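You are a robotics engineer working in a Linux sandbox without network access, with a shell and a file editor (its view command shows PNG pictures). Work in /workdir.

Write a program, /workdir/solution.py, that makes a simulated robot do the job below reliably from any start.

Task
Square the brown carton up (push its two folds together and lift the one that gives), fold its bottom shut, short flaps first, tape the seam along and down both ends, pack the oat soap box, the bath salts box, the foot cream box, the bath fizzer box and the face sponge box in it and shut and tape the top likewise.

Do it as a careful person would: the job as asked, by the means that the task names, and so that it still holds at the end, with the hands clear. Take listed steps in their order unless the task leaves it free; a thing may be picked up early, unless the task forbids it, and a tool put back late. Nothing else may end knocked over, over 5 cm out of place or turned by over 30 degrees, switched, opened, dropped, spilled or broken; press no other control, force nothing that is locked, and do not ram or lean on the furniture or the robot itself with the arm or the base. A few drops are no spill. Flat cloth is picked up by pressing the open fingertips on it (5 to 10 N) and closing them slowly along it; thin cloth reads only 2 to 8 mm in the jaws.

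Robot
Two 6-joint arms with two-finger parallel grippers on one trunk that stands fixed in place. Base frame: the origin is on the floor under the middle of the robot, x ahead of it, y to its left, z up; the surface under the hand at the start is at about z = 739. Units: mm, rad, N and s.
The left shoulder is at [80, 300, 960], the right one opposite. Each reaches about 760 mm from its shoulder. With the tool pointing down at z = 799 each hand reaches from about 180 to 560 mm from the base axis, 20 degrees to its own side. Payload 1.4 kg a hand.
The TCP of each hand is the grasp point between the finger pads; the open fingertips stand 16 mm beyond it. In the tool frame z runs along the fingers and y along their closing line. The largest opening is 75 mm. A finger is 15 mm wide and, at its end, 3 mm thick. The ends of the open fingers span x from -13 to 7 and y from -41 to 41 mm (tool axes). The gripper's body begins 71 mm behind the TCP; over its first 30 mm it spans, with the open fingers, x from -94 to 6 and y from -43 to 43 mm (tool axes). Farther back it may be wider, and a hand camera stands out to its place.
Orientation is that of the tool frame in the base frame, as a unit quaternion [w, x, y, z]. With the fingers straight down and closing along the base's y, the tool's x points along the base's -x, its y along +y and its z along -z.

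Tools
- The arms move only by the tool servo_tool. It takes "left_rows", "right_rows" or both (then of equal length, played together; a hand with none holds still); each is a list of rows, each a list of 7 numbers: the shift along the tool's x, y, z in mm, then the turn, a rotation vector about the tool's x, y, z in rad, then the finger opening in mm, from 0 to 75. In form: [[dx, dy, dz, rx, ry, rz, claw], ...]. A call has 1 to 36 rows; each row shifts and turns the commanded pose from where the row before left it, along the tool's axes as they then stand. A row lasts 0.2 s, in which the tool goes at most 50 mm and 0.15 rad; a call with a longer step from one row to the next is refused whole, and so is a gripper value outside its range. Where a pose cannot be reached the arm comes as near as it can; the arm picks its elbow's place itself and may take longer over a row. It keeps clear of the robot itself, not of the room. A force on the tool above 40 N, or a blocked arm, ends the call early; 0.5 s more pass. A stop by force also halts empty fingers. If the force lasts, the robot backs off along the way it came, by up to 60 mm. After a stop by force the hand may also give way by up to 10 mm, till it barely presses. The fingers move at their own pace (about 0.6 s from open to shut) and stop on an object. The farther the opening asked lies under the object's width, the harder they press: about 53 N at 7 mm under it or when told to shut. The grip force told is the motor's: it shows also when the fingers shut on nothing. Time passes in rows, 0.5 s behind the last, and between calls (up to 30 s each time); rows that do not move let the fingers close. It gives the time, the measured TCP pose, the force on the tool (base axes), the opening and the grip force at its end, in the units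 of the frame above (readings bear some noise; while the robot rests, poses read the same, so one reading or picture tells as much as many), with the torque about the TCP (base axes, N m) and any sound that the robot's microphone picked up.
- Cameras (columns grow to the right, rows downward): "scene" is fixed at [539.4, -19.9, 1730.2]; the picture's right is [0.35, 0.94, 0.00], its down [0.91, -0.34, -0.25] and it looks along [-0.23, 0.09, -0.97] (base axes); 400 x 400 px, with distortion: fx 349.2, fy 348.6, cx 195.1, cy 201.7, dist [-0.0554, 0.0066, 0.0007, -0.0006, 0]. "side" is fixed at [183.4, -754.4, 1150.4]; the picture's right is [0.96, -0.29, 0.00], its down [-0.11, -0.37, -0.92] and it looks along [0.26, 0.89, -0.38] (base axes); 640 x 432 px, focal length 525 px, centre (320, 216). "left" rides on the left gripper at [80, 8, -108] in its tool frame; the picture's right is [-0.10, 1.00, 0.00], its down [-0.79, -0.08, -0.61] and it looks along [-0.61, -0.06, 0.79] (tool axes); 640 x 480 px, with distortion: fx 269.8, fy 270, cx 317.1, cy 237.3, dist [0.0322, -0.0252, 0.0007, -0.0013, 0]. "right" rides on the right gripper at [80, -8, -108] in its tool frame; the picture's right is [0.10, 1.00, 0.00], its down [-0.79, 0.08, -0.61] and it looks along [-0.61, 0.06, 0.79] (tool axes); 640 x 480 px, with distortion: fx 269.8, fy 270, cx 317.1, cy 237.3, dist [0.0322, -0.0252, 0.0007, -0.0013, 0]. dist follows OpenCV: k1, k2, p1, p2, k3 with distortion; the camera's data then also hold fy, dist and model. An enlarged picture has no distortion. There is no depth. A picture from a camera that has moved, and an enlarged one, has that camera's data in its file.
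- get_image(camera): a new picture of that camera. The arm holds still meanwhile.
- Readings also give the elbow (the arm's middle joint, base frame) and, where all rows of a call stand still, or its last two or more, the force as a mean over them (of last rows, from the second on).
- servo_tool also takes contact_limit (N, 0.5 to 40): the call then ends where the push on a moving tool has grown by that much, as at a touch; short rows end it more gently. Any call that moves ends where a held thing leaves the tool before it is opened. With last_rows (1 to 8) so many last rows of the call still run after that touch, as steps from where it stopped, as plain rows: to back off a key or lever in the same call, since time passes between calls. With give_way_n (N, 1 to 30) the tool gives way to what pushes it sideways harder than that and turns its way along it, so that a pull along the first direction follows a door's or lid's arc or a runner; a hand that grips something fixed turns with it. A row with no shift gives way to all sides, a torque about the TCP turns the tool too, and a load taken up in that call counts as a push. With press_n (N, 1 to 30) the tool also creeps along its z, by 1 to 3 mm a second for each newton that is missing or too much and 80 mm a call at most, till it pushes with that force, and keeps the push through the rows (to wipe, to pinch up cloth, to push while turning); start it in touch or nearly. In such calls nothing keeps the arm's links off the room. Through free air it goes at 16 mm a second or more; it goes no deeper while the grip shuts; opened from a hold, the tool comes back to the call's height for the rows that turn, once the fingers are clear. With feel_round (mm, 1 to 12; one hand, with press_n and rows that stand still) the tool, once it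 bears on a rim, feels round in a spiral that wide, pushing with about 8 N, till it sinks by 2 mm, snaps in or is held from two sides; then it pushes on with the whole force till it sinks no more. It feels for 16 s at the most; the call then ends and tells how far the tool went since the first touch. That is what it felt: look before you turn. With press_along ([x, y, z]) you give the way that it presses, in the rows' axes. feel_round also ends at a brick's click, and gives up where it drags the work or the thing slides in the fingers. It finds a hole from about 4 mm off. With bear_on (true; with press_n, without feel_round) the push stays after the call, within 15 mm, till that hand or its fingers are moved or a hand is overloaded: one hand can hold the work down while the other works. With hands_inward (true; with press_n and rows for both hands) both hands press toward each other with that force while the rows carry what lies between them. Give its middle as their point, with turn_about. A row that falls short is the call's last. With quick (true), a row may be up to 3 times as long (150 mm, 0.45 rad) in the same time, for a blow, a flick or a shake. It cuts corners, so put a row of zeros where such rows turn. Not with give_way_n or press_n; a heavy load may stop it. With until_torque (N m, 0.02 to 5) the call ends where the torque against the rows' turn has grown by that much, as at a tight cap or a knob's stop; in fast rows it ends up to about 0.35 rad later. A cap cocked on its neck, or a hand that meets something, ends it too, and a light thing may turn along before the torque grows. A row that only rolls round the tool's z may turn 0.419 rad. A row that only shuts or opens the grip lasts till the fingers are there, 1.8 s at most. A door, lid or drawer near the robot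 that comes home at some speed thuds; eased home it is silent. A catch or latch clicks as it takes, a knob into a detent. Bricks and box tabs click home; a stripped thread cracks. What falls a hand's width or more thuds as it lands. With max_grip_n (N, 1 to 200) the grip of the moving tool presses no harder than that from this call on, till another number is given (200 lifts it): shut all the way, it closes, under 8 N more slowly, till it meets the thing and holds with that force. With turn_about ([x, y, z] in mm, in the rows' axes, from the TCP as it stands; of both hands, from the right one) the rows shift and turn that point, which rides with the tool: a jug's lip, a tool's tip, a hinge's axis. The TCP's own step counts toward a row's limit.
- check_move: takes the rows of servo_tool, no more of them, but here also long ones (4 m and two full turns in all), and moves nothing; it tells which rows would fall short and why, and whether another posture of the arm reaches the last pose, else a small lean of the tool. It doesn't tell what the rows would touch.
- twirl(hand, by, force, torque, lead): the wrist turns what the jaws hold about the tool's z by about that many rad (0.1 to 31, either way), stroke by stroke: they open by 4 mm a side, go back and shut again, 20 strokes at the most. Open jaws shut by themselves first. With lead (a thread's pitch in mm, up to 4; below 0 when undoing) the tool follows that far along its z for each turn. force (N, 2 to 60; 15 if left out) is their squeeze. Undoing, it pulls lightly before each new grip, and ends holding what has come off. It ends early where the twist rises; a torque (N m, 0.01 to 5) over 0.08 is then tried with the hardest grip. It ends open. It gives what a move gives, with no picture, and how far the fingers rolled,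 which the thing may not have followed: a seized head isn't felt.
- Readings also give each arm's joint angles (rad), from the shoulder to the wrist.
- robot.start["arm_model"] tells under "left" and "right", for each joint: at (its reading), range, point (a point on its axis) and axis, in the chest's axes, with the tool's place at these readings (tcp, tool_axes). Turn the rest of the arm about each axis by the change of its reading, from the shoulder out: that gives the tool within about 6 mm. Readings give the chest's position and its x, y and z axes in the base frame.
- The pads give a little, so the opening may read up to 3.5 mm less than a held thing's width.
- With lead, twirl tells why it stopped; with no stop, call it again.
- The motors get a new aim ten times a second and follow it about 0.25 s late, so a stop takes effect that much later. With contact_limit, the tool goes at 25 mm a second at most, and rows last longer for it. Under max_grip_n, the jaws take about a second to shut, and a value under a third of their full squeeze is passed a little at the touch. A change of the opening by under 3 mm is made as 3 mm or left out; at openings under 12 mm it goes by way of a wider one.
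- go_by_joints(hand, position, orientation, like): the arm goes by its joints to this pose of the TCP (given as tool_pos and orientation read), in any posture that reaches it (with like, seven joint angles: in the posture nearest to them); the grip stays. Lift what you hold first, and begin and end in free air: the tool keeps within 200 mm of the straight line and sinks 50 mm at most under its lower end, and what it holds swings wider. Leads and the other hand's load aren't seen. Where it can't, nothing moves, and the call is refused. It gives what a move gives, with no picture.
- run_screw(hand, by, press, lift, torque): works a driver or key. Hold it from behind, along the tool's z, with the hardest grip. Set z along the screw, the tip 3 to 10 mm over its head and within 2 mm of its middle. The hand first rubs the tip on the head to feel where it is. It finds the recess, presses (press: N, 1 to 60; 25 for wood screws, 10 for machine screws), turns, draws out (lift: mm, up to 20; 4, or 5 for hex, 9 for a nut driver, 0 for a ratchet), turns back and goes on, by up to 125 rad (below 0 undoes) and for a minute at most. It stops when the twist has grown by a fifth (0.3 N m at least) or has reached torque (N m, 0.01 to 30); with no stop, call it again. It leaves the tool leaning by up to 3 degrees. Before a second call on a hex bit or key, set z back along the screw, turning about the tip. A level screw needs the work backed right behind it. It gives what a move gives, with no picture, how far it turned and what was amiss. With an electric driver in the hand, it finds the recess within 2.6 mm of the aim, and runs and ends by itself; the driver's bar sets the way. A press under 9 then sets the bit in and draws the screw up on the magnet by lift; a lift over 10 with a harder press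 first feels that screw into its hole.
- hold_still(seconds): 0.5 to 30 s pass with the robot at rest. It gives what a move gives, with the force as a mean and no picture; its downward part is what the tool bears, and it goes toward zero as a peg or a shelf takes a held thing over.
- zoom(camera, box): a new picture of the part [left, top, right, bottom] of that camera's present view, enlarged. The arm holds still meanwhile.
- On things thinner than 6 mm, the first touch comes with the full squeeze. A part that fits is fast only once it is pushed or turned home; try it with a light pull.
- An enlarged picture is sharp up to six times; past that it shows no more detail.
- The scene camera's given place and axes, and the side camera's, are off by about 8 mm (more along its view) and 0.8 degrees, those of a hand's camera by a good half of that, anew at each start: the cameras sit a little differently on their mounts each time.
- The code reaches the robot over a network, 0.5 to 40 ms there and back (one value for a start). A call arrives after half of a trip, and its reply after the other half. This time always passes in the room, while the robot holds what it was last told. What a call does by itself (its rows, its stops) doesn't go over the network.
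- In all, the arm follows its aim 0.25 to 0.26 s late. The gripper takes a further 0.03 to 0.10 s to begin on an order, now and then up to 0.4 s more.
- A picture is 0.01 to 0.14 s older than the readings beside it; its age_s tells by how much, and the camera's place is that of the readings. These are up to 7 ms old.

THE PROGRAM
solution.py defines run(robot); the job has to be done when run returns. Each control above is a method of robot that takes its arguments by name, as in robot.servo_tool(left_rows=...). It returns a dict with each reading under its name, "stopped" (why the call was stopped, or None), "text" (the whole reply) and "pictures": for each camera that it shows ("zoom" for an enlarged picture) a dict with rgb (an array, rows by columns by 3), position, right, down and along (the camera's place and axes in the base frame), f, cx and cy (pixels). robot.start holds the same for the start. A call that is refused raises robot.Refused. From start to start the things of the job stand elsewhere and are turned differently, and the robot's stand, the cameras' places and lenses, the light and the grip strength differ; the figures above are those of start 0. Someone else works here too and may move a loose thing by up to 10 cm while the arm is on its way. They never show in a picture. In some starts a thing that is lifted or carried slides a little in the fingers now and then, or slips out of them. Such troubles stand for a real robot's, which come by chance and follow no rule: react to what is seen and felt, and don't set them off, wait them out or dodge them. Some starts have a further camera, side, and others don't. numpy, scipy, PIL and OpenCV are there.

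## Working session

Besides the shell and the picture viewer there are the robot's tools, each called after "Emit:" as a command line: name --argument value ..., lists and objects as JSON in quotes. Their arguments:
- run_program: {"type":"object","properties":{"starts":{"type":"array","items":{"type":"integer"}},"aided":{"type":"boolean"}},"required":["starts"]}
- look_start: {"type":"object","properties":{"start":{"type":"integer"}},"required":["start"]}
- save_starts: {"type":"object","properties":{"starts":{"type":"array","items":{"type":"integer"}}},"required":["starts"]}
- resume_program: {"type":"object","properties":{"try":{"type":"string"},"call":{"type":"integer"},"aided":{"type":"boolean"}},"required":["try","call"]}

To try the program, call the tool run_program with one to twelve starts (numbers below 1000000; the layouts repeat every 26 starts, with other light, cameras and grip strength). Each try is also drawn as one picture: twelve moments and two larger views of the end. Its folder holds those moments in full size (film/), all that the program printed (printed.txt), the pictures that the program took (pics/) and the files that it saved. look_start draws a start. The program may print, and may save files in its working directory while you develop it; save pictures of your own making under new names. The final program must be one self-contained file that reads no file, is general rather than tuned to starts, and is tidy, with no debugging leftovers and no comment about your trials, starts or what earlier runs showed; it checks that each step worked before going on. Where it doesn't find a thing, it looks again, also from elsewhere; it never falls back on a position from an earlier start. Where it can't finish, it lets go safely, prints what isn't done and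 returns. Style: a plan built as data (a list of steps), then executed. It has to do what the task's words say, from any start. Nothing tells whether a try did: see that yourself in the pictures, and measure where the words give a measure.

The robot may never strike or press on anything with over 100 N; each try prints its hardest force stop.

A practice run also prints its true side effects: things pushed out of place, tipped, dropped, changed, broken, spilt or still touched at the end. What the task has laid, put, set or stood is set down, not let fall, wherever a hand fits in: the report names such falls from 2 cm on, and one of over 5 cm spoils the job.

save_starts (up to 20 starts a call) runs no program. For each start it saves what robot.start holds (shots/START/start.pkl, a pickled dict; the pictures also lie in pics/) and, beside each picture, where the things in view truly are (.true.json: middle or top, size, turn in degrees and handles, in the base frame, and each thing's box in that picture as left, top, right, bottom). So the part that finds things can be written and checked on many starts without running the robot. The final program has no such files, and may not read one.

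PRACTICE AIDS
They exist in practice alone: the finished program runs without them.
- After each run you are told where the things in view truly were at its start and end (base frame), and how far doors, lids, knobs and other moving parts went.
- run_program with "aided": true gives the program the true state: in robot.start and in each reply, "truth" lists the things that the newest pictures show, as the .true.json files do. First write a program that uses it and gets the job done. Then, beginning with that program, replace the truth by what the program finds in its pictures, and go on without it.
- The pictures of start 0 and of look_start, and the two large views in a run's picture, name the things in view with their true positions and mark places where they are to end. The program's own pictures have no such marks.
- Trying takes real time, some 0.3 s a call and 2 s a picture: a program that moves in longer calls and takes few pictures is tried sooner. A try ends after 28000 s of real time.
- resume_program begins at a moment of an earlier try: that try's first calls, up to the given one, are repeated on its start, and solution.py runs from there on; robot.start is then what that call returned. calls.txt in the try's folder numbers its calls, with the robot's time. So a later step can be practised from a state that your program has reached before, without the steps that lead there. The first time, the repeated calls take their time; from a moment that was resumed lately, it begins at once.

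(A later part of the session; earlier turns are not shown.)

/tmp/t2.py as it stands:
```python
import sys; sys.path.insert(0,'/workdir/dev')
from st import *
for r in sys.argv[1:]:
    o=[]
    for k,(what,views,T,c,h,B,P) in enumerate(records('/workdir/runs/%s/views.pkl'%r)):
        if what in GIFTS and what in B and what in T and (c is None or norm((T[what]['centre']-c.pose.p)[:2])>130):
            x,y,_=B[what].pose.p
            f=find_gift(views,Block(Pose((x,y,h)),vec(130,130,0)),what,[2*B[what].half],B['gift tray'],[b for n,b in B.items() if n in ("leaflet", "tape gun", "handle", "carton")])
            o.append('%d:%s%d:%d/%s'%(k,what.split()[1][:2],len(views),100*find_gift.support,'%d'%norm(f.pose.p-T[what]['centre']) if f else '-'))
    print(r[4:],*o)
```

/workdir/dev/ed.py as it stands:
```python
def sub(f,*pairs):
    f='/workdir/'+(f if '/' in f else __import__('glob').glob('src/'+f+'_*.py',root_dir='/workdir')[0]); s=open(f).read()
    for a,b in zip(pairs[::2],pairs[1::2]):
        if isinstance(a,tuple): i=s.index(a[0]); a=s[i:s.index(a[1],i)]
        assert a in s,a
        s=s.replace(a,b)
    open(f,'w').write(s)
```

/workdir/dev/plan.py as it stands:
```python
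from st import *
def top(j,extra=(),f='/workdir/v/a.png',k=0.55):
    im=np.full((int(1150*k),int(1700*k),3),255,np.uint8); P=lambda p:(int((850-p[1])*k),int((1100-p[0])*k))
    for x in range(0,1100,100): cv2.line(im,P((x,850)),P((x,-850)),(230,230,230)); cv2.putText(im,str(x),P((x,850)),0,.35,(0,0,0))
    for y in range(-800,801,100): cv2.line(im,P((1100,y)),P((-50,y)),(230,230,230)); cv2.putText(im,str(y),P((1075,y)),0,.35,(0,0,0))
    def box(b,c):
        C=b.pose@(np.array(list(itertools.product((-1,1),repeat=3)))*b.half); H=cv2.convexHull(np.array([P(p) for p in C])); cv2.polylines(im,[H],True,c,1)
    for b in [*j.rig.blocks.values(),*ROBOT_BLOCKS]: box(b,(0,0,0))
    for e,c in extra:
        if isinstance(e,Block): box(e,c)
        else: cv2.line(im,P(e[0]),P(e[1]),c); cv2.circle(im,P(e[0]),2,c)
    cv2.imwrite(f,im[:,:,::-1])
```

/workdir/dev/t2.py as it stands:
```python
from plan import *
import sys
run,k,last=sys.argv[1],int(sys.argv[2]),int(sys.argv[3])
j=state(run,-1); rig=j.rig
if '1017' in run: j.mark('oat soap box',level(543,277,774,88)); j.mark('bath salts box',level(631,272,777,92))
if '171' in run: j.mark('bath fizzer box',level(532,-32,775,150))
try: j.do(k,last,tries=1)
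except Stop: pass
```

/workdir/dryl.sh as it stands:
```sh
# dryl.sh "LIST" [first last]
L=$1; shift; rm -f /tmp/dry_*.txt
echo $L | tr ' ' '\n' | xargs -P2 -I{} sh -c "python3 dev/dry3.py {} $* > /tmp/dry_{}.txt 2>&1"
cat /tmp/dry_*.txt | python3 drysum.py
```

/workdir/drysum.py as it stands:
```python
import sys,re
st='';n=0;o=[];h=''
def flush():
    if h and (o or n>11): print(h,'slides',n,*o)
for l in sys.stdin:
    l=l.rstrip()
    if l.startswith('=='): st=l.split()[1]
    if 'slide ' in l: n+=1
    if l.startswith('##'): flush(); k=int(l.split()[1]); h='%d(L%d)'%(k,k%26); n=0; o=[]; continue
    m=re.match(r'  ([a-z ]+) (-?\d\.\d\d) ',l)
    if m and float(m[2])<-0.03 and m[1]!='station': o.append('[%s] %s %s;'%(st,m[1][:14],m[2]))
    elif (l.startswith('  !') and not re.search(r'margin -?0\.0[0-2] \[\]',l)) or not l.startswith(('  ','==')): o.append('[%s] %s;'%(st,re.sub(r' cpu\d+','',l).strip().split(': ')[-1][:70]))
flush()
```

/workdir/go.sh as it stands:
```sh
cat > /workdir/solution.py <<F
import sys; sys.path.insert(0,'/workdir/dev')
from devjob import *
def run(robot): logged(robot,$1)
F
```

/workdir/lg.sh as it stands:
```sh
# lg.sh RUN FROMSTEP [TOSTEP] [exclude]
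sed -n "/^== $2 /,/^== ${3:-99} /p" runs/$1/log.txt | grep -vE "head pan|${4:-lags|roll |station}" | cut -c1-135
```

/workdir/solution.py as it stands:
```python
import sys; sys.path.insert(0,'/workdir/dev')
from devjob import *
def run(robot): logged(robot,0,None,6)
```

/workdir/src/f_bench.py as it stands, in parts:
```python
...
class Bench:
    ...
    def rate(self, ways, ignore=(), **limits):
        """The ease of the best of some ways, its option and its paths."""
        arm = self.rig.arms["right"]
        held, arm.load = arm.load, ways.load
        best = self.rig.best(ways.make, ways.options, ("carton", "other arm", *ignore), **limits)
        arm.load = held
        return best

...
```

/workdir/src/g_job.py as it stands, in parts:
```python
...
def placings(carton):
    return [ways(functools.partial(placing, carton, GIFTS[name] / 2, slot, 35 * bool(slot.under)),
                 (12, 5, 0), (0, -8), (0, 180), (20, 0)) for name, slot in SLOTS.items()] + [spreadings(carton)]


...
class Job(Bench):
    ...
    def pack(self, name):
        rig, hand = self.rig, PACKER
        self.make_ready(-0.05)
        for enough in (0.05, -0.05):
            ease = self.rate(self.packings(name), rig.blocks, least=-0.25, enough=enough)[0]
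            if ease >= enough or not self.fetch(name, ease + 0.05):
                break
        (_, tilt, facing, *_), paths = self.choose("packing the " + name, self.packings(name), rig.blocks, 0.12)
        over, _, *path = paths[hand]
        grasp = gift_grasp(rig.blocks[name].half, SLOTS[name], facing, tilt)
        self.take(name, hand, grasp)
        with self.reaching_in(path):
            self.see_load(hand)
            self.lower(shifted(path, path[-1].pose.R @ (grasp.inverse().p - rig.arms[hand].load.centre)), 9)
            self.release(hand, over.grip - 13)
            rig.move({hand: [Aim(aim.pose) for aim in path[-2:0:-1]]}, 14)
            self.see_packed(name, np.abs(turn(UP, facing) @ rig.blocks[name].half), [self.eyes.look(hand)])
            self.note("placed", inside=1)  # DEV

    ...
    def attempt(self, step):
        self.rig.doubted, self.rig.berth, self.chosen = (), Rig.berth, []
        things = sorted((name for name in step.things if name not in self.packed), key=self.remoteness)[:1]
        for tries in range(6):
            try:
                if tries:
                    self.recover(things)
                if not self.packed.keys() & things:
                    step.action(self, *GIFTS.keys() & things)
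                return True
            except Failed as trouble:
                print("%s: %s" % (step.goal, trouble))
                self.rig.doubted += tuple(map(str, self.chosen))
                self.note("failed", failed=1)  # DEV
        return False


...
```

```bash
cd /workdir; sh lg.sh 128_start156 11 15 | grep -v "tips\|^#\|saw carton\|  spread\|  low" | awk '/saw/{if(p++<1)print;next}{p=0;print}' | cut -c1-125 | head -90; sh lg.sh 128_start161 11 12 | grep "relay\|packing"; sh lg.sh 128_start171 13 14 | grep "relay\|packing\|>>\|pack the"
```

```text
== 11 pack the other of (1198 s, #592)
  relay -0.05 (-0.0989 581,154/82 [ 0.6 -0.2 -0.8]) 
   saw bath salts box 686,-27 az29 | err 4,-3,3 a0.4
  grip  ([12. -5. -8.] 0 12.7) 
pack the other of those two: the fingers have missed the bath salts box
   saw bath salts box NOTHING 
  the gap in the carton 0.04 (0 180 20) 
  oat soap box  0.796 
   saw oat soap box 283,-129 az55 | err -1,-4,3 a-0.7
   in: soap [  1  38 -29] 0
  oat soap box  0.717 
   saw oat soap box 273,-120 az57 | err -3,1,3 a0.3
   in: soap [ -1  46 -29] 0
  relay -0.16 (0.0816 566,134/38 [ 0.7  0.1 -0.7]) 
   saw bath salts box 701,-31 az38 | err 0,12,3 a12.5
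  grip  ([ -5.  -1. -10.] 60.4 25.4) 
  load  (0.7 -0 0.1 0.7) 
  load  (5 0 0.3 -0.9) 
   saw bath salts box 555,144 az32 | err 4,7,3 a3.8
  packing the bath salts box -0.08 (12 0 180 0 20) 
   saw bath salts box 555,136 az28 | err 4,-1,3 a-0.6
  grip  ([-1. -0. -3.] 52.5 25.4) 
  load  (-0.7 -0.5 0.1 -0) 
  load  (0.2 -0.1 0.5 -0.1) 
  >> left hand out of reach, approached as far as the arm can: row 4 (row 4: the arm would meet the other arm; short by 12.0 
pack the other of those two: the left hand has met something on its way
  load  (0.2 -0.6 0.1 0.8) 
   saw bath salts box 556,133 az27 | err 4,-3,3 a-0.1
  the gap in the carton 0.04 (0 180 20) 
  oat soap box  0.816 
   saw oat soap box 275,-124 az56 | err -1,-3,3 a-0.3
   in: soap [ -1  45 -29] 1
  oat soap box  0.68 
   saw oat soap box 273,-121 az56 | err -3,-1,3 a-0.3
   in: soap [  0  46 -29] 0
  relay -0.02 (0.1 581,154/82 [ 0.3 -0.2 -1. ]) 
   saw bath salts box 556,134 az27 | err 4,-2,3 a-0.6
  grip  ([ 1. -1. -1.] 52.1 24.6) 
  load  (0.3 0.2 0.8 -0.2) 
  >> stopped in row 5 (left hand): the held thing left the tool; the commanded pose is now the measured one
pack the other of those two: the bath salts box has slipped from the fingers
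   saw bath salts box NOTHING 
  the gap in the carton 0.00 (0 180 20) 
  oat soap box  0.828 
   saw oat soap box 275,-124 az56 | err -1,-4,3 a-0.5
   in: soap [  0  46 -29] 0
  oat soap box  0.702 
   saw oat soap box 273,-120 az57 | err -2,0,3 a0.1
   in: soap [ -1  47 -29] 0
  relay -0.02 (0.1 581,154/82 [ 0.3 -0.  -1. ]) 
   saw bath salts box 548,137 az27 | err 4,0,3 a-0.1
  grip  ([-1.  1. -2.] 48.8 25.4) 
  load  (-0.4 0 0.9 -0.2) 
  >> stopped in row 5 (left hand): the held thing left the tool; the commanded pose is now the measured one
pack the other of those two: the bath salts box has slipped from the fingers
   saw bath salts box NOTHING 
  the gap in the carton -0.04 (0 180 20) 
  oat soap box  0.818 
   saw oat soap box 274,-124 az56 | err -1,-4,3 a-0.6
   in: soap [ -1  47 -29] 0
  oat soap box  0.806 
   saw oat soap box 275,-122 az56 | err 2,-3,3 a-0.1
   in: soap [ -1  49 -29] 0
  packing the bath salts box -0.05 (12 0 180 180 20) 
   saw bath salts box 541,138 az28 | err 4,-2,3 a-0.0
  grip  ([-1.  0. -3.] 50.8 24.2) 
  load  (1.2 -0.3 1.4 0.2) 
  load  (0.4 -0.4 0.6 -0.3) 
  bath salts box  0.628 
   saw bath salts box 340,-172 az53 | err -5,-2,3 a-2.3
   in: soap [  0  48 -29] 0 salts [ -2 -35 -26] 0
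== 12 slide it to the (1602 s, #899)
  the gap in the carton 0.04 (0 180 20) 
  oat soap box  0.823 
   saw oat soap box 276,-125 az56 | err -1,-3,3 a0.1
  bath salts box  0.781 
   saw bath salts box 343,-173 az56 | err -2,-3,3 a0.4
   in: soap [  0  48 -29] 0 salts [ -2 -35 -26] 0
  oat soap box  0.794 
   saw oat soap box 274,-123 az56 | err 1,-3,3 a-0.5
  bath salts box  0.787 
   saw bath salts box 355,-179 az56 | err 1,-2,3 a-0.4
   in: soap [  0  49 -29] 0 salts [ -4 -50 -26] 0
== 13 pack the foot cream (1619 s, #913)
  relay -0.18 (0.1 589,0/-154 [-0.4 -0.3 -0.9]) 
   saw foot cream box 581,-30 az118 | err 4,-1,3 a1.0
pack the foot cream box: the fingers do not get down to the foot cream box
   saw foot cream box NOTHING 
  the gap in the carton 0.04 (0 180 20) 
  oat soap box  0.799 
  relay 0.25 (0.1 412,256/-173 [-0.5 -0.1 -0.9]) 
  packing the oat soap box -0.15 None 
pack the other of those two: the arms have no room for packing the oat soap box
  relay 0.25 (0.1 412,256/7 [ 0.3 -0.  -1. ]) 
  packing the oat soap box 0.19 (5 0 180 0 20) 
== 13 pack the foot cream (1138 s, #588)
  relay -0.10 (-0.0385 595,51/100 [-0.5  0.5 -0.7]) 
pack the foot cream box: the fingers do not get down to the foot cream box
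  relay -0.10 (0.0728 595,51/100 [-0.5  0.5 -0.7]) 
  packing the foot cream box -0.09 (12 -8 180 0 20) 
== 14 pack the face sponge (1292 s, #705)
```

```bash
cd /workdir/dev; python3 - <<'E'
from ed import *
sub('g','''        for enough in (0.05, -0.05):
''','''        inside = self.rate(placings(self.carton)[list(SLOTS).index(name)], enough=0.1)[0]
        for enough in np.minimum((0.05, -0.05), inside - 0.04):
''','for tries in range(6):','for tries in range(9):')
sub('g','''        inside = self.rate''','''        at_best = self.rate''','inside - 0.04','at_best - 0.04')
E
timeout 200 python3 t2.py 128_start1017 9 16 2>&1 | grep "relay\|packing" | cut -c1-150; cd ..; (timeout 370 sh dryl.sh "0 15" 1) 2>&1 | tail | cut -c1-600; grep -h -A1 "^== 8" /tmp/dry_*.txt; grep -h "relay\|packing" /tmp/dry_*.txt | cut -c1-100
```

```text
  packing the oat soap box -0.04 (0 -12 0 180 20) cpu0
  packing the bath salts box -0.12 (12 -12 0 180 20) cpu4
  relay 0.13 (0.1 554,218/-122 [-0.5  0.  -0.9]) cpu6
  packing the foot cream box -0.01 (12 -8 180 180 20) cpu6
  relay 0.16 (0.1 554,240/12 [ 0.7 -0.  -0.7]) cpu10
  packing the face sponge box 0.00 (12 -8 270 180 20) cpu10
  relay 0.15 (0.1 554,240/102 [-0.  -0.3 -1. ]) cpu13
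  packing the bath fizzer box -0.02 (0 -8 180 180 20) cpu14
0(L0) slides 9 [1] squaring -0.07; [6] ! ('right', 687, 558) margin 0.44 [1];
15(L15) slides 7 [6] ! ('right', 687, 558) margin 0.46 [1];
== 8 bring it within reach (699 s, #390)
== 9 pack the bath salts (700 s, #391)
--
== 8 bring it within reach (659 s, #368)
== 9 pack the bath salts (660 s, #369)
  relay 0.25 (0.1 394,-568/-99 [ 0.  0. -1.]) cpu273
  packing the bath salts box 0.13 (12 0 0 0 20) cpu308
  packing the oat soap box 0.20 (0 0 0 180 20) cpu309
  packing the foot cream box 0.17 (12 0 0 180 20) cpu309
  packing the face sponge box 0.24 (12 0 90 180 20) cpu310
  packing the bath fizzer box 0.15 (5 -8 90 180 20) cpu311
  relay 0.25 (0.1 598,-471/-7 [ 0.  0. -1.]) cpu339
  relay 0.23 (0.1 380,-565/-116 [ 0.  0. -1.]) cpu126
  packing the bath salts box 0.31 (12 0 0 0 20) cpu172
  packing the oat soap box 0.17 (5 0 0 0 20) cpu172
  packing the foot cream box 0.24 (12 0 180 0 20) cpu173
  packing the face sponge box 0.26 (12 0 180 0 20) cpu173
  packing the bath fizzer box 0.14 (12 0 180 0 20) cpu174
  relay 0.25 (0.1 631,-447/10 [ 0.  0. -1.]) cpu196
```

```bash
cd /workdir && mkdir -p old/src129 && cp src/*.py old/src129/ && sh go.sh "0,None,9"
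```

```text
(no output)
```

Emit:
run_program --starts '[156,171,1017,182,197,159,173,175,157,158,162,163]' --aided true

```text
start 156: the program ran to its end; ended at 2184 s after 1137 calls; force stops 0; side effects: none; picture: runs/129_start156/film.png
truly, at the start (base frame, mm): oat soap box middle [637.0, 45.0, 754.0], turned -156.0 degrees; brown carton inside top [378.0, -244.0, 810.0], turned -151.0 degrees; bath salts box middle [674.0, -37.0, 757.0], turned -151.0 degrees; foot cream box middle [567.0, -39.0, 754.0], turned 118.0 degrees; bath fizzer box middle [475.0, -32.0, 758.0], turned 112.0 degrees; face sponge box middle [515.0, -112.0, 753.0], turned 121.0 degrees; brown carton back bottom flap middle [226.0, -279.0, 742.0], turned to 0.0 degrees (shut 90.0, open 0.0); brown carton back wall middle [270.0, -356.0, 742.0], turned to 178.0 degrees (shut 90.0, open 0.0); brown carton front bottom flap middle [357.0, -205.0, 733.0], turned to 0.0 degrees (shut 90.0, open 0.0); brown carton left bottom flap middle [389.0, -191.0, 740.0], turned to 0.0 degrees (shut 90.0, open 0.0); brown carton right bottom flap middle [197.0, -299.0, 736.0], turned to -0.0 degrees (shut 90.0, open 0.0); brown carton left wall middle [431.0, -265.0, 740.0], turned to 2.0 degrees (shut 90.0, open 0.0); brown carton right wall middle [239.0, -373.0, 736.0], turned to 2.0 degrees (shut 90.0, open 0.0); brown carton back top flap middle [313.0, -433.0, 742.0], turned to 0.0 degrees (shut 90.0, open 0.0); brown carton front top flap middle [444.0, -360.0, 733.0], turned to 0.0 degrees (shut 90.0, open 0.0); brown carton left top flap middle [472.0, -339.0, 740.0], turned to 0.0 degrees (shut 90.0, open 0.0)
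truly, at the end (base frame, mm): brown carton middle [499.0, -207.0, 784.0], turned -61.0 degrees; oat soap box middle [391.0, -271.0, 755.0], turned 119.0 degrees; brown carton inside top [432.0, -245.0, 739.0], turned -61.0 degrees; bath salts box middle [477.0, -222.0, 758.0], turned 119.0 degrees; foot cream box middle [433.0, -244.0, 755.0], turned -61.0 degrees; face sponge box middle [467.0, -229.0, 792.0], turned 120.0 degrees; brown carton back top flap middle [399.0, -264.0, 834.0], turned to 90.2 degrees (shut 90.0, open 0.0); brown carton left top flap middle [396.0, -181.0, 831.0], turned to 90.0 degrees (shut 90.0, open 0.0); brown carton back wall middle [365.0, -283.0, 784.0], turned to 90.1 degrees (shut 90.0, open 0.0); brown carton front top flap middle [466.0, -226.0, 834.0], turned to 90.3 degrees (shut 90.0, open 0.0); brown carton right top flap middle [469.0, -309.0, 831.0], turned to 90.0 degrees (shut 90.0, open 0.0); brown carton left wall middle [377.0, -147.0, 784.0], turned to 89.9 degrees (shut 90.0, open 0.0); brown carton back bottom flap middle [399.0, -264.0, 733.0], turned to 90.0 degrees (shut 90.0, open 0.0); brown carton left bottom flap middle [396.0, -181.0, 737.0], turned to 89.7 degrees (shut 90.0, open 0.0); brown carton right wall middle [487.0, -342.0, 784.0], turned to 89.9 degrees (shut 90.0, open 0.0); brown carton front bottom flap middle [466.0, -226.0, 733.0], turned to 90.0 degrees (shut 90.0, open 0.0)
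truly, parts that move: brown carton back bottom flap turns from 90 (shut) to 0 (open) degrees: 0 at the start, -1.7 to 90.3 on the way, 90 at the end; brown carton back wall turns from 90 (shut) to 0 (open) degrees: 178 at the start, 45 to 178 on the way, 90.1 at the end; brown carton front bottom flap turns from 90 (shut) to 0 (open) degrees: 0 at the start, 0 to 90.3 on the way, 90 at the end; brown carton left bottom flap turns from 90 (shut) to 0 (open) degrees: 0 at the start, -0.7 to 144.3 on the way, 89.7 at the end; brown carton right bottom flap turns from 90 (shut) to 0 (open) degrees: -0 at the start, -0 to 143.7 on the way, 89.7 at the end; brown carton left wall turns from 90 (shut) to 0 (open) degrees: 2 at the start, 2 to 135 on the way, 89.9 at the end; brown carton right wall turns from 90 (shut) to 0 (open) degrees: 2 at the start, 2 to 135 on the way, 89.9 at the end; brown carton back top flap turns from 90 (shut) to 0 (open) degrees: 0 at the start, -2.2 to 90.3 on the way, 90.2 at the end
last step 19

start 171: the program ran to its end; ended at 1535 s after 838 calls; force stops 0; side effects: none; picture: runs/129_start171/film.png
truly, at the start (base frame, mm): oat soap box middle [592.0, 95.0, 768.0], turned -111.0 degrees; brown carton inside top [393.0, -207.0, 823.0], turned -127.0 degrees; bath salts box middle [676.0, 63.0, 771.0], turned -106.0 degrees; foot cream box middle [602.0, -13.0, 768.0], turned 163.0 degrees; bath fizzer box middle [532.0, -74.0, 772.0], turned 157.0 degrees; face sponge box middle [618.0, -102.0, 767.0], turned 166.0 degrees; brown carton back bottom flap middle [267.0, -299.0, 756.0], turned to 0.0 degrees (shut 90.0, open 0.0); brown carton front bottom flap middle [358.0, -180.0, 747.0], turned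 to 0.0 degrees (shut 90.0, open 0.0); brown carton left bottom flap middle [383.0, -154.0, 753.0], turned to 0.0 degrees (shut 90.0, open 0.0); brown carton back wall middle [338.0, -353.0, 756.0], turned to 178.0 degrees (shut 90.0, open 0.0); brown carton right bottom flap middle [249.0, -329.0, 749.0], turned to -0.0 degrees (shut 90.0, open 0.0); brown carton left wall middle [450.0, -206.0, 753.0], turned to 2.0 degrees (shut 90.0, open 0.0); brown carton right wall middle [317.0, -381.0, 749.0], turned to 2.0 degrees (shut 90.0, open 0.0); brown carton back top flap middle [409.0, -407.0, 756.0], turned to 0.0 degrees (shut 90.0, open 0.0); brown carton front top flap middle [500.0, -288.0, 747.0], turned to 0.0 degrees (shut 90.0, open 0.0); brown carton left top flap middle [518.0, -257.0, 753.0], turned to 0.0 degrees (shut 90.0, open 0.0)
truly, at the end (base frame, mm): brown carton middle [446.0, -63.0, 797.0], turned -114.0 degrees; oat soap box middle [332.0, -14.0, 768.0], turned 67.0 degrees; brown carton inside top [376.0, -33.0, 753.0], turned -114.0 degrees; bath salts box middle [676.0, 64.0, 771.0], turned -106.0 degrees; foot cream box middle [602.0, -13.0, 768.0], turned 163.0 degrees; bath fizzer box middle [543.0, -45.0, 772.0], turned 150.0 degrees; face sponge box middle [618.0, -101.0, 767.0], turned 166.0 degrees; brown carton front top flap middle [446.0, -63.0, 886.0], turned to 0.6 degrees (shut 90.0, open 0.0); brown carton back top flap middle [305.0, -3.0, 886.0], turned to 0.4 degrees (shut 90.0, open 0.0); brown carton left top flap middle [420.0, 69.0, 882.0], turned to 0.5 degrees (shut 90.0, open 0.0); brown carton right top flap middle [331.0, -135.0, 882.0], turned to 0.0 degrees (shut 90.0, open 0.0); brown carton back wall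 middle [305.0, -2.0, 797.0], turned to 90.4 degrees (shut 90.0, open 0.0); brown carton left wall middle [421.0, 70.0, 797.0], turned to 89.6 degrees (shut 90.0, open 0.0); brown carton right wall middle [331.0, -135.0, 797.0], turned to 89.6 degrees (shut 90.0, open 0.0); brown carton front bottom flap middle [411.0, -48.0, 747.0], turned to 90.2 degrees (shut 90.0, open 0.0); brown carton back bottom flap middle [340.0, -18.0, 747.0], turned to 90.2 degrees (shut 90.0, open 0.0)
truly, parts that move: brown carton back bottom flap turns from 90 (shut) to 0 (open) degrees: 0 at the start, -1.9 to 90.3 on the way, 90.2 at the end; brown carton front bottom flap turns from 90 (shut) to 0 (open) degrees: 0 at the start, -0.4 to 90.3 on the way, 90.2 at the end; brown carton left bottom flap turns from 90 (shut) to 0 (open) degrees: 0 at the start, 0 to 144.7 on the way, 89.9 at the end; brown carton back wall turns from 90 (shut) to 0 (open) degrees: 178 at the start, 45 to 178 on the way, 90.4 at the end; brown carton right bottom flap turns from 90 (shut) to 0 (open) degrees: -0 at the start, -0.5 to 143.5 on the way, 89.9 at the end; brown carton left wall turns from 90 (shut) to 0 (open) degrees: 2 at the start, 2 to 135 on the way, 89.6 at the end; brown carton right wall turns from 90 (shut) to 0 (open) degrees: 2 at the start, 2 to 135 on the way, 89.6 at the end; brown carton back top flap turns from 90 (shut) to 0 (open) degrees: 0 at the start, 0 to 2 on the way, 0.4 at the end
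[11] the arms have no room for packing the bath salts box
[11] the arms have no room for packing the bath salts box
[11] the arms have no room for packing the bath salts box
[11] the arms have no room for packing the bath salts box
[11] the arms have no room for packing the bath salts box
[11] the arms have no room for packing the bath salts box
[11] the arms have no room for packing the bath salts box
[11] the arms have no room for packing the bath salts box
[11] the arms have no room for packing the bath salts box
[11] STOPPED
last step 11

start 1017: the program ran to its end; ended at 1949 s after 919 calls; force stops 0; side effects: parcel front top is still touched; picture: runs/129_start1017/film.png
truly, at the start (base frame, mm): oat soap box middle [534.0, 258.0, 773.0], turned -94.0 degrees; brown carton inside top [526.0, -128.0, 828.0], turned -79.0 degrees; bath salts box middle [624.0, 254.0, 776.0], turned -89.0 degrees; foot cream box middle [576.0, 158.0, 773.0], turned -180.0 degrees; bath fizzer box middle [528.0, 80.0, 777.0], turned 174.0 degrees; face sponge box middle [618.0, 79.0, 772.0], turned -177.0 degrees; brown carton left bottom flap middle [480.0, -101.0, 758.0], turned to 0.0 degrees (shut 90.0, open 0.0); brown carton front bottom flap middle [483.0, -136.0, 752.0], turned to 0.0 degrees (shut 90.0, open 0.0); brown carton left wall middle [564.0, -85.0, 758.0], turned to 2.0 degrees (shut 90.0, open 0.0); brown carton back bottom flap middle [511.0, -284.0, 761.0], turned to 0.0 degrees (shut 90.0, open 0.0); brown carton right bottom flap middle [521.0, -318.0, 754.0], turned to -0.0 degrees (shut 90.0, open 0.0); gift tray middle [577.0, 172.0, 756.0], turned 178.0 degrees; brown carton back wall middle [598.0, -267.0, 761.0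], turned to 178.0 degrees (shut 90.0, open 0.0); brown carton left top flap middle [647.0, -70.0, 758.0], turned to 0.0 degrees (shut 90.0, open 0.0); brown carton front top flap middle [657.0, -103.0, 752.0], turned to 0.0 degrees (shut 90.0, open 0.0); brown carton right wall middle [605.0, -302.0, 754.0], turned to 2.0 degrees (shut 90.0, open 0.0)
truly, at the end (base frame, mm): brown carton middle [462.0, -106.0, 824.0], turned -115.0 degrees; oat soap box middle [361.0, -53.0, 763.0], turned 65.0 degrees; brown carton inside top [408.0, -75.0, 761.0], turned -115.0 degrees; bath salts box middle [621.0, 272.0, 776.0], turned -83.0 degrees; foot cream box middle [583.0, 172.0, 773.0], turned -174.0 degrees; bath fizzer box middle [543.0, 103.0, 777.0], turned -176.0 degrees; face sponge box middle [633.0, 98.0, 772.0], turned -171.0 degrees; brown carton front top flap middle [440.0, -102.0, 909.0], turned to -1.6 degrees (shut 90.0, open 0.0); brown carton left top flap middle [421.0, 33.0, 894.0], turned to -1.4 degrees (shut 90.0, open 0.0); brown carton back top flap middle [306.0, -36.0, 869.0], turned to 0.3 degrees (shut 90.0, open 0.0); brown carton left wall middle [443.0, 28.0, 812.0], turned to 89.9 degrees (shut 90.0, open 0.0); brown carton right top flap middle [326.0, -171.0, 877.0], turned to -1.3 degrees (shut 90.0, open 0.0); brown carton front bottom flap middle [443.0, -92.0, 765.0], turned to 90.1 degrees (shut 90.0, open 0.0); brown carton left bottom flap middle [439.0, -9.0, 764.0], turned to 89.8 degrees (shut 90.0, open 0.0); brown carton back wall middle [329.0, -40.0, 783.0], turned to 90.1 degrees (shut 90.0, open 0.0); brown carton right wall middle [348.0, -174.0, 795.0], turned to 89.9 degrees (shut 90.0, open 0.0)
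truly, parts that move: brown carton left bottom flap turns from 90 (shut) to 0 (open) degrees: 0 at the start, 0 to 142.6 on the way, 89.8 at the end; brown carton front bottom flap turns from 90 (shut) to 0 (open) degrees: 0 at the start, 0 to 90.3 on the way, 90.1 at the end; brown carton left wall turns from 90 (shut) to 0 (open) degrees: 2 at the start, 2 to 135 on the way, 89.9 at the end; brown carton back bottom flap turns from 90 (shut) to 0 (open) degrees: 0 at the start, -1.6 to 90.3 on the way, 90.1 at the end; brown carton right bottom flap turns from 90 (shut) to 0 (open) degrees: -0 at the start, -0.3 to 142.8 on the way, 89.8 at the end; brown carton back wall turns from 90 (shut) to 0 (open) degrees: 178 at the start, 45 to 178 on the way, 90.1 at the end; brown carton left top flap turns from 90 (shut) to 0 (open) degrees: 0 at the start, -1.5 to 0.4 on the way, -1.4 at the end; brown carton front top flap turns from 90 (shut) to 0 (open) degrees: 0 at the start, -1.7 to 2.2 on the way, -1.6 at the end
[10] something is in the way in the carton
[11] the bath salts box has been moved out of the hand's reach
[11] the arms have no room for packing the bath salts box
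[11] the bath salts box has been moved out of the hand's reach
[11] the bath salts box has been moved out of the hand's reach
[11] the arms have no room for packing the bath salts box
[11] the bath salts box has been moved out of the hand's reach
[11] the arms have no room for packing the bath salts box
[11] the arms have no room for packing the bath salts box
[11] the oat soap box does not show in the carton
[11] STOPPED
last step 11

start 182: the program ran to its end; ended at 1673 s after 904 calls; force stops 0; side effects: none; picture: runs/129_start182/film.png
truly, at the start (base frame, mm): brown carton middle [398.0, -30.0, 742.0], turned -106.0 degrees; oat soap box middle [334.0, 368.0, 764.0], turned -111.0 degrees; brown carton inside top [355.0, -18.0, 819.0], turned -106.0 degrees; bath salts box middle [418.0, 337.0, 767.0], turned -106.0 degrees; foot cream box middle [344.0, 260.0, 764.0], turned 163.0 degrees; bath fizzer box middle [274.0, 200.0, 768.0], turned 157.0 degrees; face sponge box middle [359.0, 172.0, 763.0], turned 166.0 degrees; gift tray middle [348.0, 273.0, 747.0], turned 161.0 degrees; brown carton front bottom flap middle [313.0, -6.0, 742.0], turned to 0.0 degrees (shut 90.0, open 0.0); brown carton left bottom flap middle [326.0, 27.0, 749.0], turned to 0.0 degrees (shut 90.0, open 0.0); brown carton back bottom flap middle [272.0, -151.0, 751.0], turned to 0.0 degrees (shut 90.0, open 0.0); brown carton left wall middle [408.0, 4.0, 749.0], turned to 2.0 degrees (shut 90.0, open 0.0); brown carton right bottom flap middle [267.0, -185.0, 745.0], turned to -0.0 degrees (shut 90.0, open 0.0); brown carton back wall middle [358.0, -174.0, 751.0], turned to 178.0 degrees (shut 90.0, open 0.0); brown carton right wall middle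 [348.0, -208.0, 745.0], turned to 2.0 degrees (shut 90.0, open 0.0); brown carton left top flap middle [489.0, -19.0, 749.0], turned to 0.0 degrees (shut 90.0, open 0.0)
truly, at the end (base frame, mm): brown carton middle [532.0, -43.0, 793.0], turned -52.0 degrees; oat soap box middle [434.0, -121.0, 764.0], turned -53.0 degrees; brown carton inside top [471.0, -89.0, 748.0], turned -52.0 degrees; bath salts box middle [514.0, -63.0, 767.0], turned 128.0 degrees; foot cream box middle [470.0, -92.0, 764.0], turned -53.0 degrees; bath fizzer box middle [450.0, -109.0, 800.0], turned -144.0 degrees; face sponge box middle [502.0, -70.0, 801.0], turned -143.0 degrees; gift tray middle [348.0, 274.0, 747.0], turned 161.0 degrees; brown carton back top flap middle [441.0, -114.0, 844.0], turned to 90.0 degrees (shut 90.0, open 0.0); brown carton back wall middle [411.0, -137.0, 793.0], turned to 90.4 degrees (shut 90.0, open 0.0); brown carton right top flap middle [516.0, -148.0, 840.0], turned to 90.2 degrees (shut 90.0, open 0.0); brown carton left top flap middle [427.0, -31.0, 840.0], turned to 90.1 degrees (shut 90.0, open 0.0); red tape gun middle [452.0, -400.0, 777.0], turned -6.0 degrees; tape tray middle [466.0, -402.0, 747.0], turned -99.0 degrees; brown carton front top flap middle [502.0, -66.0, 843.0], turned to 90.3 degrees (shut 90.0, open 0.0); brown carton back bottom flap middle [441.0, -114.0, 742.0], turned to 90.0 degrees (shut 90.0, open 0.0)
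truly, parts that move: brown carton front bottom flap turns from 90 (shut) to 0 (open) degrees: 0 at the start, -1.1 to 90.3 on the way, 90 at the end; brown carton left bottom flap turns from 90 (shut) to 0 (open) degrees: 0 at the start, -1 to 145.4 on the way, 89.7 at the end; brown carton back bottom flap turns from 90 (shut) to 0 (open) degrees: 0 at the start, -2.8 to 90.3 on the way, 90 at the end; brown carton left wall turns from 90 (shut) to 0 (open) degrees: 2 at the start, 2 to 135 on the way, 89.6 at the end; brown carton right bottom flap turns from 90 (shut) to 0 (open) degrees: -0 at the start, -0.1 to 143.5 on the way, 89.7 at the end; brown carton back wall turns from 90 (shut) to 0 (open) degrees: 178 at the start, 45 to 178 on the way, 90.4 at the end; brown carton right wall turns from 90 (shut) to 0 (open) degrees: 2 at the start, 2 to 135 on the way, 89.6 at the end; brown carton left top flap turns from 90 (shut) to 0 (open) degrees: 0 at the start, 0 to 143.5 on the way, 90.1 at the end
last step 19

start 197: the program ran to its end; ended at 1819 s after 955 calls; force stops 0; side effects: none; picture: runs/129_start197/film.png
truly, at the start (base frame, mm): oat soap box middle [592.0, 95.0, 770.0], turned -111.0 degrees; brown carton inside top [393.0, -207.0, 825.0], turned -127.0 degrees; bath salts box middle [676.0, 64.0, 773.0], turned -106.0 degrees; foot cream box middle [602.0, -13.0, 770.0], turned 163.0 degrees; bath fizzer box middle [532.0, -74.0, 774.0], turned 157.0 degrees; face sponge box middle [618.0, -101.0, 769.0], turned 166.0 degrees; brown carton back bottom flap middle [267.0, -299.0, 758.0], turned to 0.0 degrees (shut 90.0, open 0.0); brown carton right bottom flap middle [249.0, -329.0, 751.0], turned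 to -0.0 degrees (shut 90.0, open 0.0); brown carton back wall middle [338.0, -353.0, 758.0], turned to 178.0 degrees (shut 90.0, open 0.0); brown carton front bottom flap middle [358.0, -180.0, 748.0], turned to 0.0 degrees (shut 90.0, open 0.0); brown carton right wall middle [317.0, -381.0, 751.0], turned to 2.0 degrees (shut 90.0, open 0.0); brown carton left bottom flap middle [383.0, -154.0, 755.0], turned to 0.0 degrees (shut 90.0, open 0.0); brown carton left wall middle [450.0, -206.0, 755.0], turned to 2.0 degrees (shut 90.0, open 0.0); brown carton back top flap middle [409.0, -407.0, 758.0], turned to 0.0 degrees (shut 90.0, open 0.0); brown carton right top flap middle [384.0, -432.0, 751.0], turned to -0.0 degrees (shut 90.0, open 0.0); brown carton front top flap middle [500.0, -288.0, 748.0], turned to 0.0 degrees (shut 90.0, open 0.0)
truly, at the end (base frame, mm): brown carton middle [423.0, -91.0, 799.0], turned -119.0 degrees; oat soap box middle [315.0, -31.0, 770.0], turned -119.0 degrees; brown carton inside top [356.0, -53.0, 754.0], turned -119.0 degrees; bath salts box middle [676.0, 64.0, 773.0], turned -106.0 degrees; foot cream box middle [602.0, -13.0, 770.0], turned 163.0 degrees; bath fizzer box middle [539.0, -58.0, 774.0], turned 149.0 degrees; face sponge box middle [618.0, -101.0, 769.0], turned 166.0 degrees; brown carton front top flap middle [423.0, -90.0, 888.0], turned to 1.3 degrees (shut 90.0, open 0.0); brown carton back top flap middle [289.0, -16.0, 888.0], turned to 0.8 degrees (shut 90.0, open 0.0); brown carton left top flap middle [411.0, 44.0, 884.0], turned to 0.0 degrees (shut 90.0, open 0.0); brown carton right top flap middle [302.0, -151.0, 884.0], turned to -0.0 degrees (shut 90.0, open 0.0); brown carton back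 wall middle [289.0, -16.0, 799.0], turned to 90.2 degrees (shut 90.0, open 0.0); brown carton left wall middle [411.0, 44.0, 799.0], turned to 89.8 degrees (shut 90.0, open 0.0); brown carton right wall middle [302.0, -151.0, 799.0], turned to 89.8 degrees (shut 90.0, open 0.0); brown carton front bottom flap middle [390.0, -72.0, 749.0], turned to 90.1 degrees (shut 90.0, open 0.0); brown carton back bottom flap middle [322.0, -35.0, 749.0], turned to 90.1 degrees (shut 90.0, open 0.0)
truly, parts that move: brown carton back bottom flap turns from 90 (shut) to 0 (open) degrees: 0 at the start, -2 to 90.3 on the way, 90.1 at the end; brown carton right bottom flap turns from 90 (shut) to 0 (open) degrees: -0 at the start, -0 to 144.2 on the way, 89.8 at the end; brown carton back wall turns from 90 (shut) to 0 (open) degrees: 178 at the start, 45 to 178 on the way, 90.2 at the end; brown carton front bottom flap turns from 90 (shut) to 0 (open) degrees: 0 at the start, -0.3 to 90.3 on the way, 90.1 at the end; brown carton right wall turns from 90 (shut) to 0 (open) degrees: 2 at the start, 2 to 135 on the way, 89.8 at the end; brown carton left bottom flap turns from 90 (shut) to 0 (open) degrees: 0 at the start, 0 to 142.3 on the way, 89.8 at the end; brown carton left wall turns from 90 (shut) to 0 (open) degrees: 2 at the start, 2 to 135 on the way, 89.8 at the end; brown carton back top flap turns from 90 (shut) to 0 (open) degrees: 0 at the start, -0.3 to 1.9 on the way, 0.8 at the end
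[11] the arms have no room for packing the bath salts box
[11] the gap between the boxes is too narrow
[11] the arms have no room for packing the bath salts box
[11] the gap between the boxes is too narrow
[11] the arms have no room for packing the bath salts box
[11] the gap between the boxes is too narrow
[11] the arms have no room for packing the bath salts box
[11] the arms have no room for packing the bath salts box
[11] the arms have no room for packing the bath salts box
[11] STOPPED
last step 11

start 159: the program ran to its end; ended at 1683 s after 898 calls; force stops 0; side effects: none; picture: runs/129_start159/film.png
truly, at the start (base frame, mm): oat soap box middle [534.0, 258.0, 772.0], turned -94.0 degrees; brown carton inside top [526.0, -128.0, 828.0], turned -79.0 degrees; bath salts box middle [624.0, 254.0, 775.0], turned -89.0 degrees; foot cream box middle [576.0, 158.0, 772.0], turned -180.0 degrees; bath fizzer box middle [528.0, 80.0, 776.0], turned 174.0 degrees; face sponge box middle [618.0, 79.0, 771.0], turned -177.0 degrees; brown carton left bottom flap middle [480.0, -101.0, 757.0], turned to 0.0 degrees (shut 90.0, open 0.0); brown carton front bottom flap middle [483.0, -136.0, 751.0], turned to 0.0 degrees (shut 90.0, open 0.0); brown carton left wall middle [564.0, -85.0, 757.0], turned to 2.0 degrees (shut 90.0, open 0.0); brown carton back bottom flap middle [511.0, -284.0, 760.0], turned to 0.0 degrees (shut 90.0, open 0.0); brown carton right bottom flap middle [521.0, -318.0, 753.0], turned to -0.0 degrees (shut 90.0, open 0.0); gift tray middle [577.0, 172.0, 756.0], turned 178.0 degrees; brown carton back wall middle [598.0, -267.0, 760.0], turned to 178.0 degrees (shut 90.0, open 0.0); brown carton left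 top flap middle [647.0, -70.0, 757.0], turned to 0.0 degrees (shut 90.0, open 0.0); brown carton front top flap middle [657.0, -103.0, 751.0], turned to 0.0 degrees (shut 90.0, open 0.0); brown carton right wall middle [605.0, -302.0, 753.0], turned to 2.0 degrees (shut 90.0, open 0.0)
truly, at the end (base frame, mm): brown carton middle [508.0, -92.0, 802.0], turned -104.0 degrees; oat soap box middle [386.0, -60.0, 772.0], turned 76.0 degrees; brown carton inside top [434.0, -73.0, 757.0], turned -104.0 degrees; bath salts box middle [624.0, 254.0, 775.0], turned -89.0 degrees; foot cream box middle [576.0, 158.0, 772.0], turned -180.0 degrees; bath fizzer box middle [531.0, 98.0, 776.0], turned 175.0 degrees; face sponge box middle [618.0, 81.0, 771.0], turned -177.0 degrees; gift tray middle [577.0, 172.0, 756.0], turned 178.0 degrees; brown carton right top flap middle [406.0, -181.0, 886.0], turned to 0.0 degrees (shut 90.0, open 0.0); brown carton left top flap middle [461.0, 36.0, 886.0], turned to 0.2 degrees (shut 90.0, open 0.0); brown carton left wall middle [461.0, 36.0, 801.0], turned to 90.3 degrees (shut 90.0, open 0.0); brown carton back top flap middle [360.0, -53.0, 890.0], turned to 0.5 degrees (shut 90.0, open 0.0); brown carton left bottom flap middle [452.0, -1.0, 755.0], turned to 89.9 degrees (shut 90.0, open 0.0); brown carton right wall middle [406.0, -181.0, 801.0], turned to 90.3 degrees (shut 90.0, open 0.0); brown carton front top flap middle [507.0, -92.0, 890.0], turned to 0.9 degrees (shut 90.0, open 0.0); brown carton back wall middle [359.0, -53.0, 801.0], turned to 89.7 degrees (shut 90.0, open 0.0)
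truly, parts that move: brown carton left bottom flap turns from 90 (shut) to 0 (open) degrees: 0 at the start, 0 to 145.6 on the way, 89.9 at the end; brown carton front bottom flap turns from 90 (shut) to 0 (open) degrees: 0 at the start, -0.1 to 90.3 on the way, 90.1 at the end; brown carton left wall turns from 90 (shut) to 0 (open) degrees: 2 at the start, 2 to 135 on the way, 90.3 at the end; brown carton back bottom flap turns from 90 (shut) to 0 (open) degrees: 0 at the start, -1.7 to 90.3 on the way, 90.2 at the end; brown carton right bottom flap turns from 90 (shut) to 0 (open) degrees: -0 at the start, -0 to 143.1 on the way, 89.9 at the end; brown carton back wall turns from 90 (shut) to 0 (open) degrees: 178 at the start, 45 to 178 on the way, 89.7 at the end; brown carton left top flap turns from 90 (shut) to 0 (open) degrees: 0 at the start, 0 to 0.2 on the way, 0.2 at the end; brown carton front top flap turns from 90 (shut) to 0 (open) degrees: 0 at the start, -1.6 to 1.4 on the way, 0.9 at the end
[11] the bath salts box has been moved out of the hand's reach
[11] the bath salts box has been moved out of the hand's reach
[11] the bath salts box has been moved out of the hand's reach
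[11] the bath salts box has been moved out of the hand's reach
[11] the bath salts box has been moved out of the hand's reach
[11] the bath salts box has been moved out of the hand's reach
[11] the bath salts box has been moved out of the hand's reach
[11] the bath salts box has been moved out of the hand's reach
[11] the bath salts box has been moved out of the hand's reach
[11] STOPPED
last step 11

start 173: the program ran to its end; ended at 1791 s after 961 calls; force stops 0; side effects: none; picture: runs/129_start173/film.png
truly, at the start (base frame, mm): brown carton middle [501.0, 172.0, 734.0], turned -55.0 degrees; oat soap box middle [420.0, 455.0, 755.0], turned -150.0 degrees; brown carton inside top [464.0, 147.0, 811.0], turned -55.0 degrees; bath salts box middle [466.0, 377.0, 758.0], turned -145.0 degrees; foot cream box middle [360.0, 365.0, 755.0], turned 124.0 degrees; bath fizzer box middle [267.0, 362.0, 759.0], turned 118.0 degrees; face sponge box middle [316.0, 286.0, 754.0], turned 127.0 degrees; brown carton left bottom flap middle [411.0, 153.0, 740.0], turned to 0.0 degrees (shut 90.0, open 0.0); brown carton front bottom flap middle [428.0, 122.0, 734.0], turned to 0.0 degrees (shut 90.0, open 0.0); brown carton back bottom flap middle [513.0, -2.0, 743.0], turned to 0.0 degrees (shut 90.0, open 0.0); gift tray middle [372.0, 372.0, 739.0], turned 122.0 degrees; brown carton right bottom flap middle [536.0, -28.0, 737.0], turned to -0.0 degrees (shut 90.0, open 0.0); brown carton left wall middle [481.0, 201.0, 740.0], turned to 2.0 degrees (shut 90.0, open 0.0); brown carton back wall middle [586.0, 49.0, 743.0], turned to 178.0 degrees (shut 90.0, open 0.0); brown carton right wall middle [606.0, 20.0, 737.0], turned to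 2.0 degrees (shut 90.0, open 0.0); brown carton left top flap middle [551.0, 249.0, 740.0], turned to 0.0 degrees (shut 90.0, open 0.0)
truly, at the end (base frame, mm): brown carton middle [495.0, -16.0, 785.0], turned 156.0 degrees; oat soap box middle [504.0, 10.0, 755.0], turned 156.0 degrees; brown carton inside top [527.0, 54.0, 740.0], turned 156.0 degrees; bath salts box middle [545.0, 100.0, 758.0], turned 156.0 degrees; foot cream box middle [525.0, 53.0, 755.0], turned 156.0 degrees; bath fizzer box middle [515.0, 26.0, 791.0], turned 159.0 degrees; face sponge box middle [542.0, 88.0, 792.0], turned 66.0 degrees; gift tray middle [372.0, 372.0, 739.0], turned 122.0 degrees; brown carton right top flap middle [458.0, 85.0, 831.0], turned to 90.0 degrees (shut 90.0, open 0.0); brown carton right wall middle [423.0, 100.0, 785.0], turned to 88.6 degrees (shut 90.0, open 0.0); brown carton back top flap middle [539.0, 90.0, 835.0], turned to 90.3 degrees (shut 90.0, open 0.0); brown carton right bottom flap middle [458.0, 85.0, 738.0], turned to 89.7 degrees (shut 90.0, open 0.0); brown carton front top flap middle [511.0, 18.0, 835.0], turned to 90.3 degrees (shut 90.0, open 0.0); brown carton back wall middle [555.0, 125.0, 785.0], turned to 91.4 degrees (shut 90.0, open 0.0)
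truly, parts that move: brown carton left bottom flap turns from 90 (shut) to 0 (open) degrees: 0 at the start, 0 to 142.8 on the way, 89.7 at the end; brown carton front bottom flap turns from 90 (shut) to 0 (open) degrees: 0 at the start, -0.4 to 90.3 on the way, 90 at the end; brown carton back bottom flap turns from 90 (shut) to 0 (open) degrees: 0 at the start, -1.8 to 90.3 on the way, 90 at the end; brown carton right bottom flap turns from 90 (shut) to 0 (open) degrees: -0 at the start, -0.3 to 146.4 on the way, 89.7 at the end; brown carton left wall turns from 90 (shut) to 0 (open) degrees: 2 at the start, 2 to 135 on the way, 88.6 at the end; brown carton back wall turns from 90 (shut) to 0 (open) degrees: 178 at the start, 45 to 178 on the way, 91.4 at the end; brown carton right wall turns from 90 (shut) to 0 (open) degrees: 2 at the start, 2 to 135 on the way, 88.6 at the end; brown carton left top flap turns from 90 (shut) to 0 (open) degrees: 0 at the start, -0.7 to 144.1 on the way, 90 at the end
last step 19

start 175: the program ran to its end; ended at 1468 s after 884 calls; force stops 0; side effects: none; picture: runs/129_start175/film.png
truly, at the start (base frame, mm): brown carton middle [419.0, 148.0, 743.0], turned -47.0 degrees; oat soap box middle [163.0, 467.0, 764.0], turned -53.0 degrees; brown carton inside top [387.0, 118.0, 820.0], turned -47.0 degrees; bath salts box middle [235.0, 521.0, 767.0], turned -48.0 degrees; foot cream box middle [260.0, 417.0, 764.0], turned -139.0 degrees; bath fizzer box middle [274.0, 326.0, 768.0], turned -145.0 degrees; face sponge box middle [343.0, 384.0, 763.0], turned -136.0 degrees; brown carton left bottom flap middle [333.0, 116.0, 749.0], turned to 0.0 degrees (shut 90.0, open 0.0); brown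 carton front bottom flap middle [354.0, 88.0, 743.0], turned to 0.0 degrees (shut 90.0, open 0.0); gift tray middle [251.0, 428.0, 748.0], turned -141.0 degrees; brown carton back bottom flap middle [457.0, -22.0, 752.0], turned to 0.0 degrees (shut 90.0, open 0.0); brown carton left wall middle [395.0, 174.0, 749.0], turned to 2.0 degrees (shut 90.0, open 0.0); brown carton right bottom flap middle [483.0, -45.0, 745.0], turned to -0.0 degrees (shut 90.0, open 0.0); brown carton back wall middle [522.0, 39.0, 752.0], turned to 178.0 degrees (shut 90.0, open 0.0); brown carton right wall middle [546.0, 13.0, 745.0], turned to 2.0 degrees (shut 90.0, open 0.0); brown carton left top flap middle [458.0, 232.0, 749.0], turned to 0.0 degrees (shut 90.0, open 0.0)
truly, at the end (base frame, mm): brown carton middle [545.0, 144.0, 793.0], turned -82.0 degrees; oat soap box middle [163.0, 467.0, 764.0], turned -53.0 degrees; brown carton inside top [469.0, 133.0, 749.0], turned -82.0 degrees; bath salts box middle [518.0, 143.0, 767.0], turned -82.0 degrees; foot cream box middle [260.0, 417.0, 764.0], turned -139.0 degrees; bath fizzer box middle [274.0, 326.0, 768.0], turned -145.0 degrees; face sponge box middle [343.0, 384.0, 763.0], turned -136.0 degrees; brown carton front top flap middle [545.0, 144.0, 882.0], turned to 0.8 degrees (shut 90.0, open 0.0); brown carton back top flap middle [393.0, 123.0, 882.0], turned to 0.5 degrees (shut 90.0, open 0.0); brown carton left top flap middle [454.0, 244.0, 878.0], turned to -0.0 degrees (shut 90.0, open 0.0); brown carton right top flap middle [485.0, 23.0, 878.0], turned to 0.0 degrees (shut 90.0, open 0.0); brown carton back wall middle [393.0, 123.0, 793.0], turned to 89.9 degrees (shut 90.0, open 0.0); brown carton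 left wall middle [454.0, 244.0, 793.0], turned to 90.1 degrees (shut 90.0, open 0.0); brown carton right wall middle [484.0, 23.0, 793.0], turned to 90.1 degrees (shut 90.0, open 0.0); brown carton front bottom flap middle [508.0, 139.0, 743.0], turned to 90.1 degrees (shut 90.0, open 0.0); brown carton back bottom flap middle [431.0, 128.0, 743.0], turned to 90.0 degrees (shut 90.0, open 0.0)
truly, parts that move: brown carton left bottom flap turns from 90 (shut) to 0 (open) degrees: 0 at the start, 0 to 143.5 on the way, 89.8 at the end; brown carton front bottom flap turns from 90 (shut) to 0 (open) degrees: 0 at the start, 0 to 90.3 on the way, 90.1 at the end; brown carton back bottom flap turns from 90 (shut) to 0 (open) degrees: 0 at the start, -2.3 to 90.3 on the way, 90 at the end; brown carton left wall turns from 90 (shut) to 0 (open) degrees: 2 at the start, 2 to 135 on the way, 90.1 at the end; brown carton right bottom flap turns from 90 (shut) to 0 (open) degrees: -0 at the start, -1.2 to 143.4 on the way, 89.8 at the end; brown carton back wall turns from 90 (shut) to 0 (open) degrees: 178 at the start, 45 to 178 on the way, 89.9 at the end; brown carton right wall turns from 90 (shut) to 0 (open) degrees: 2 at the start, 2 to 135 on the way, 90.1 at the end; brown carton left top flap turns from 90 (shut) to 0 (open) degrees: 0 at the start, 0 to 0 on the way, -0 at the end
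[11] the fingers do not get down to the oat soap box
[11] the oat soap box has been moved out of the hand's reach
[11] the oat soap box has been moved out of the hand's reach
[11] the oat soap box has been moved out of the hand's reach
[11] the oat soap box has been moved out of the hand's reach
[11] the oat soap box has been moved out of the hand's reach
[11] the oat soap box has been moved out of the hand's reach
[11] the oat soap box has been moved out of the hand's reach
[11] the arms have no room for packing the oat soap box
[11] STOPPED
last step 11

start 157: the program ran to its end; ended at 1885 s after 1017 calls; force stops 0; side effects: none; picture: runs/129_start157/film.png
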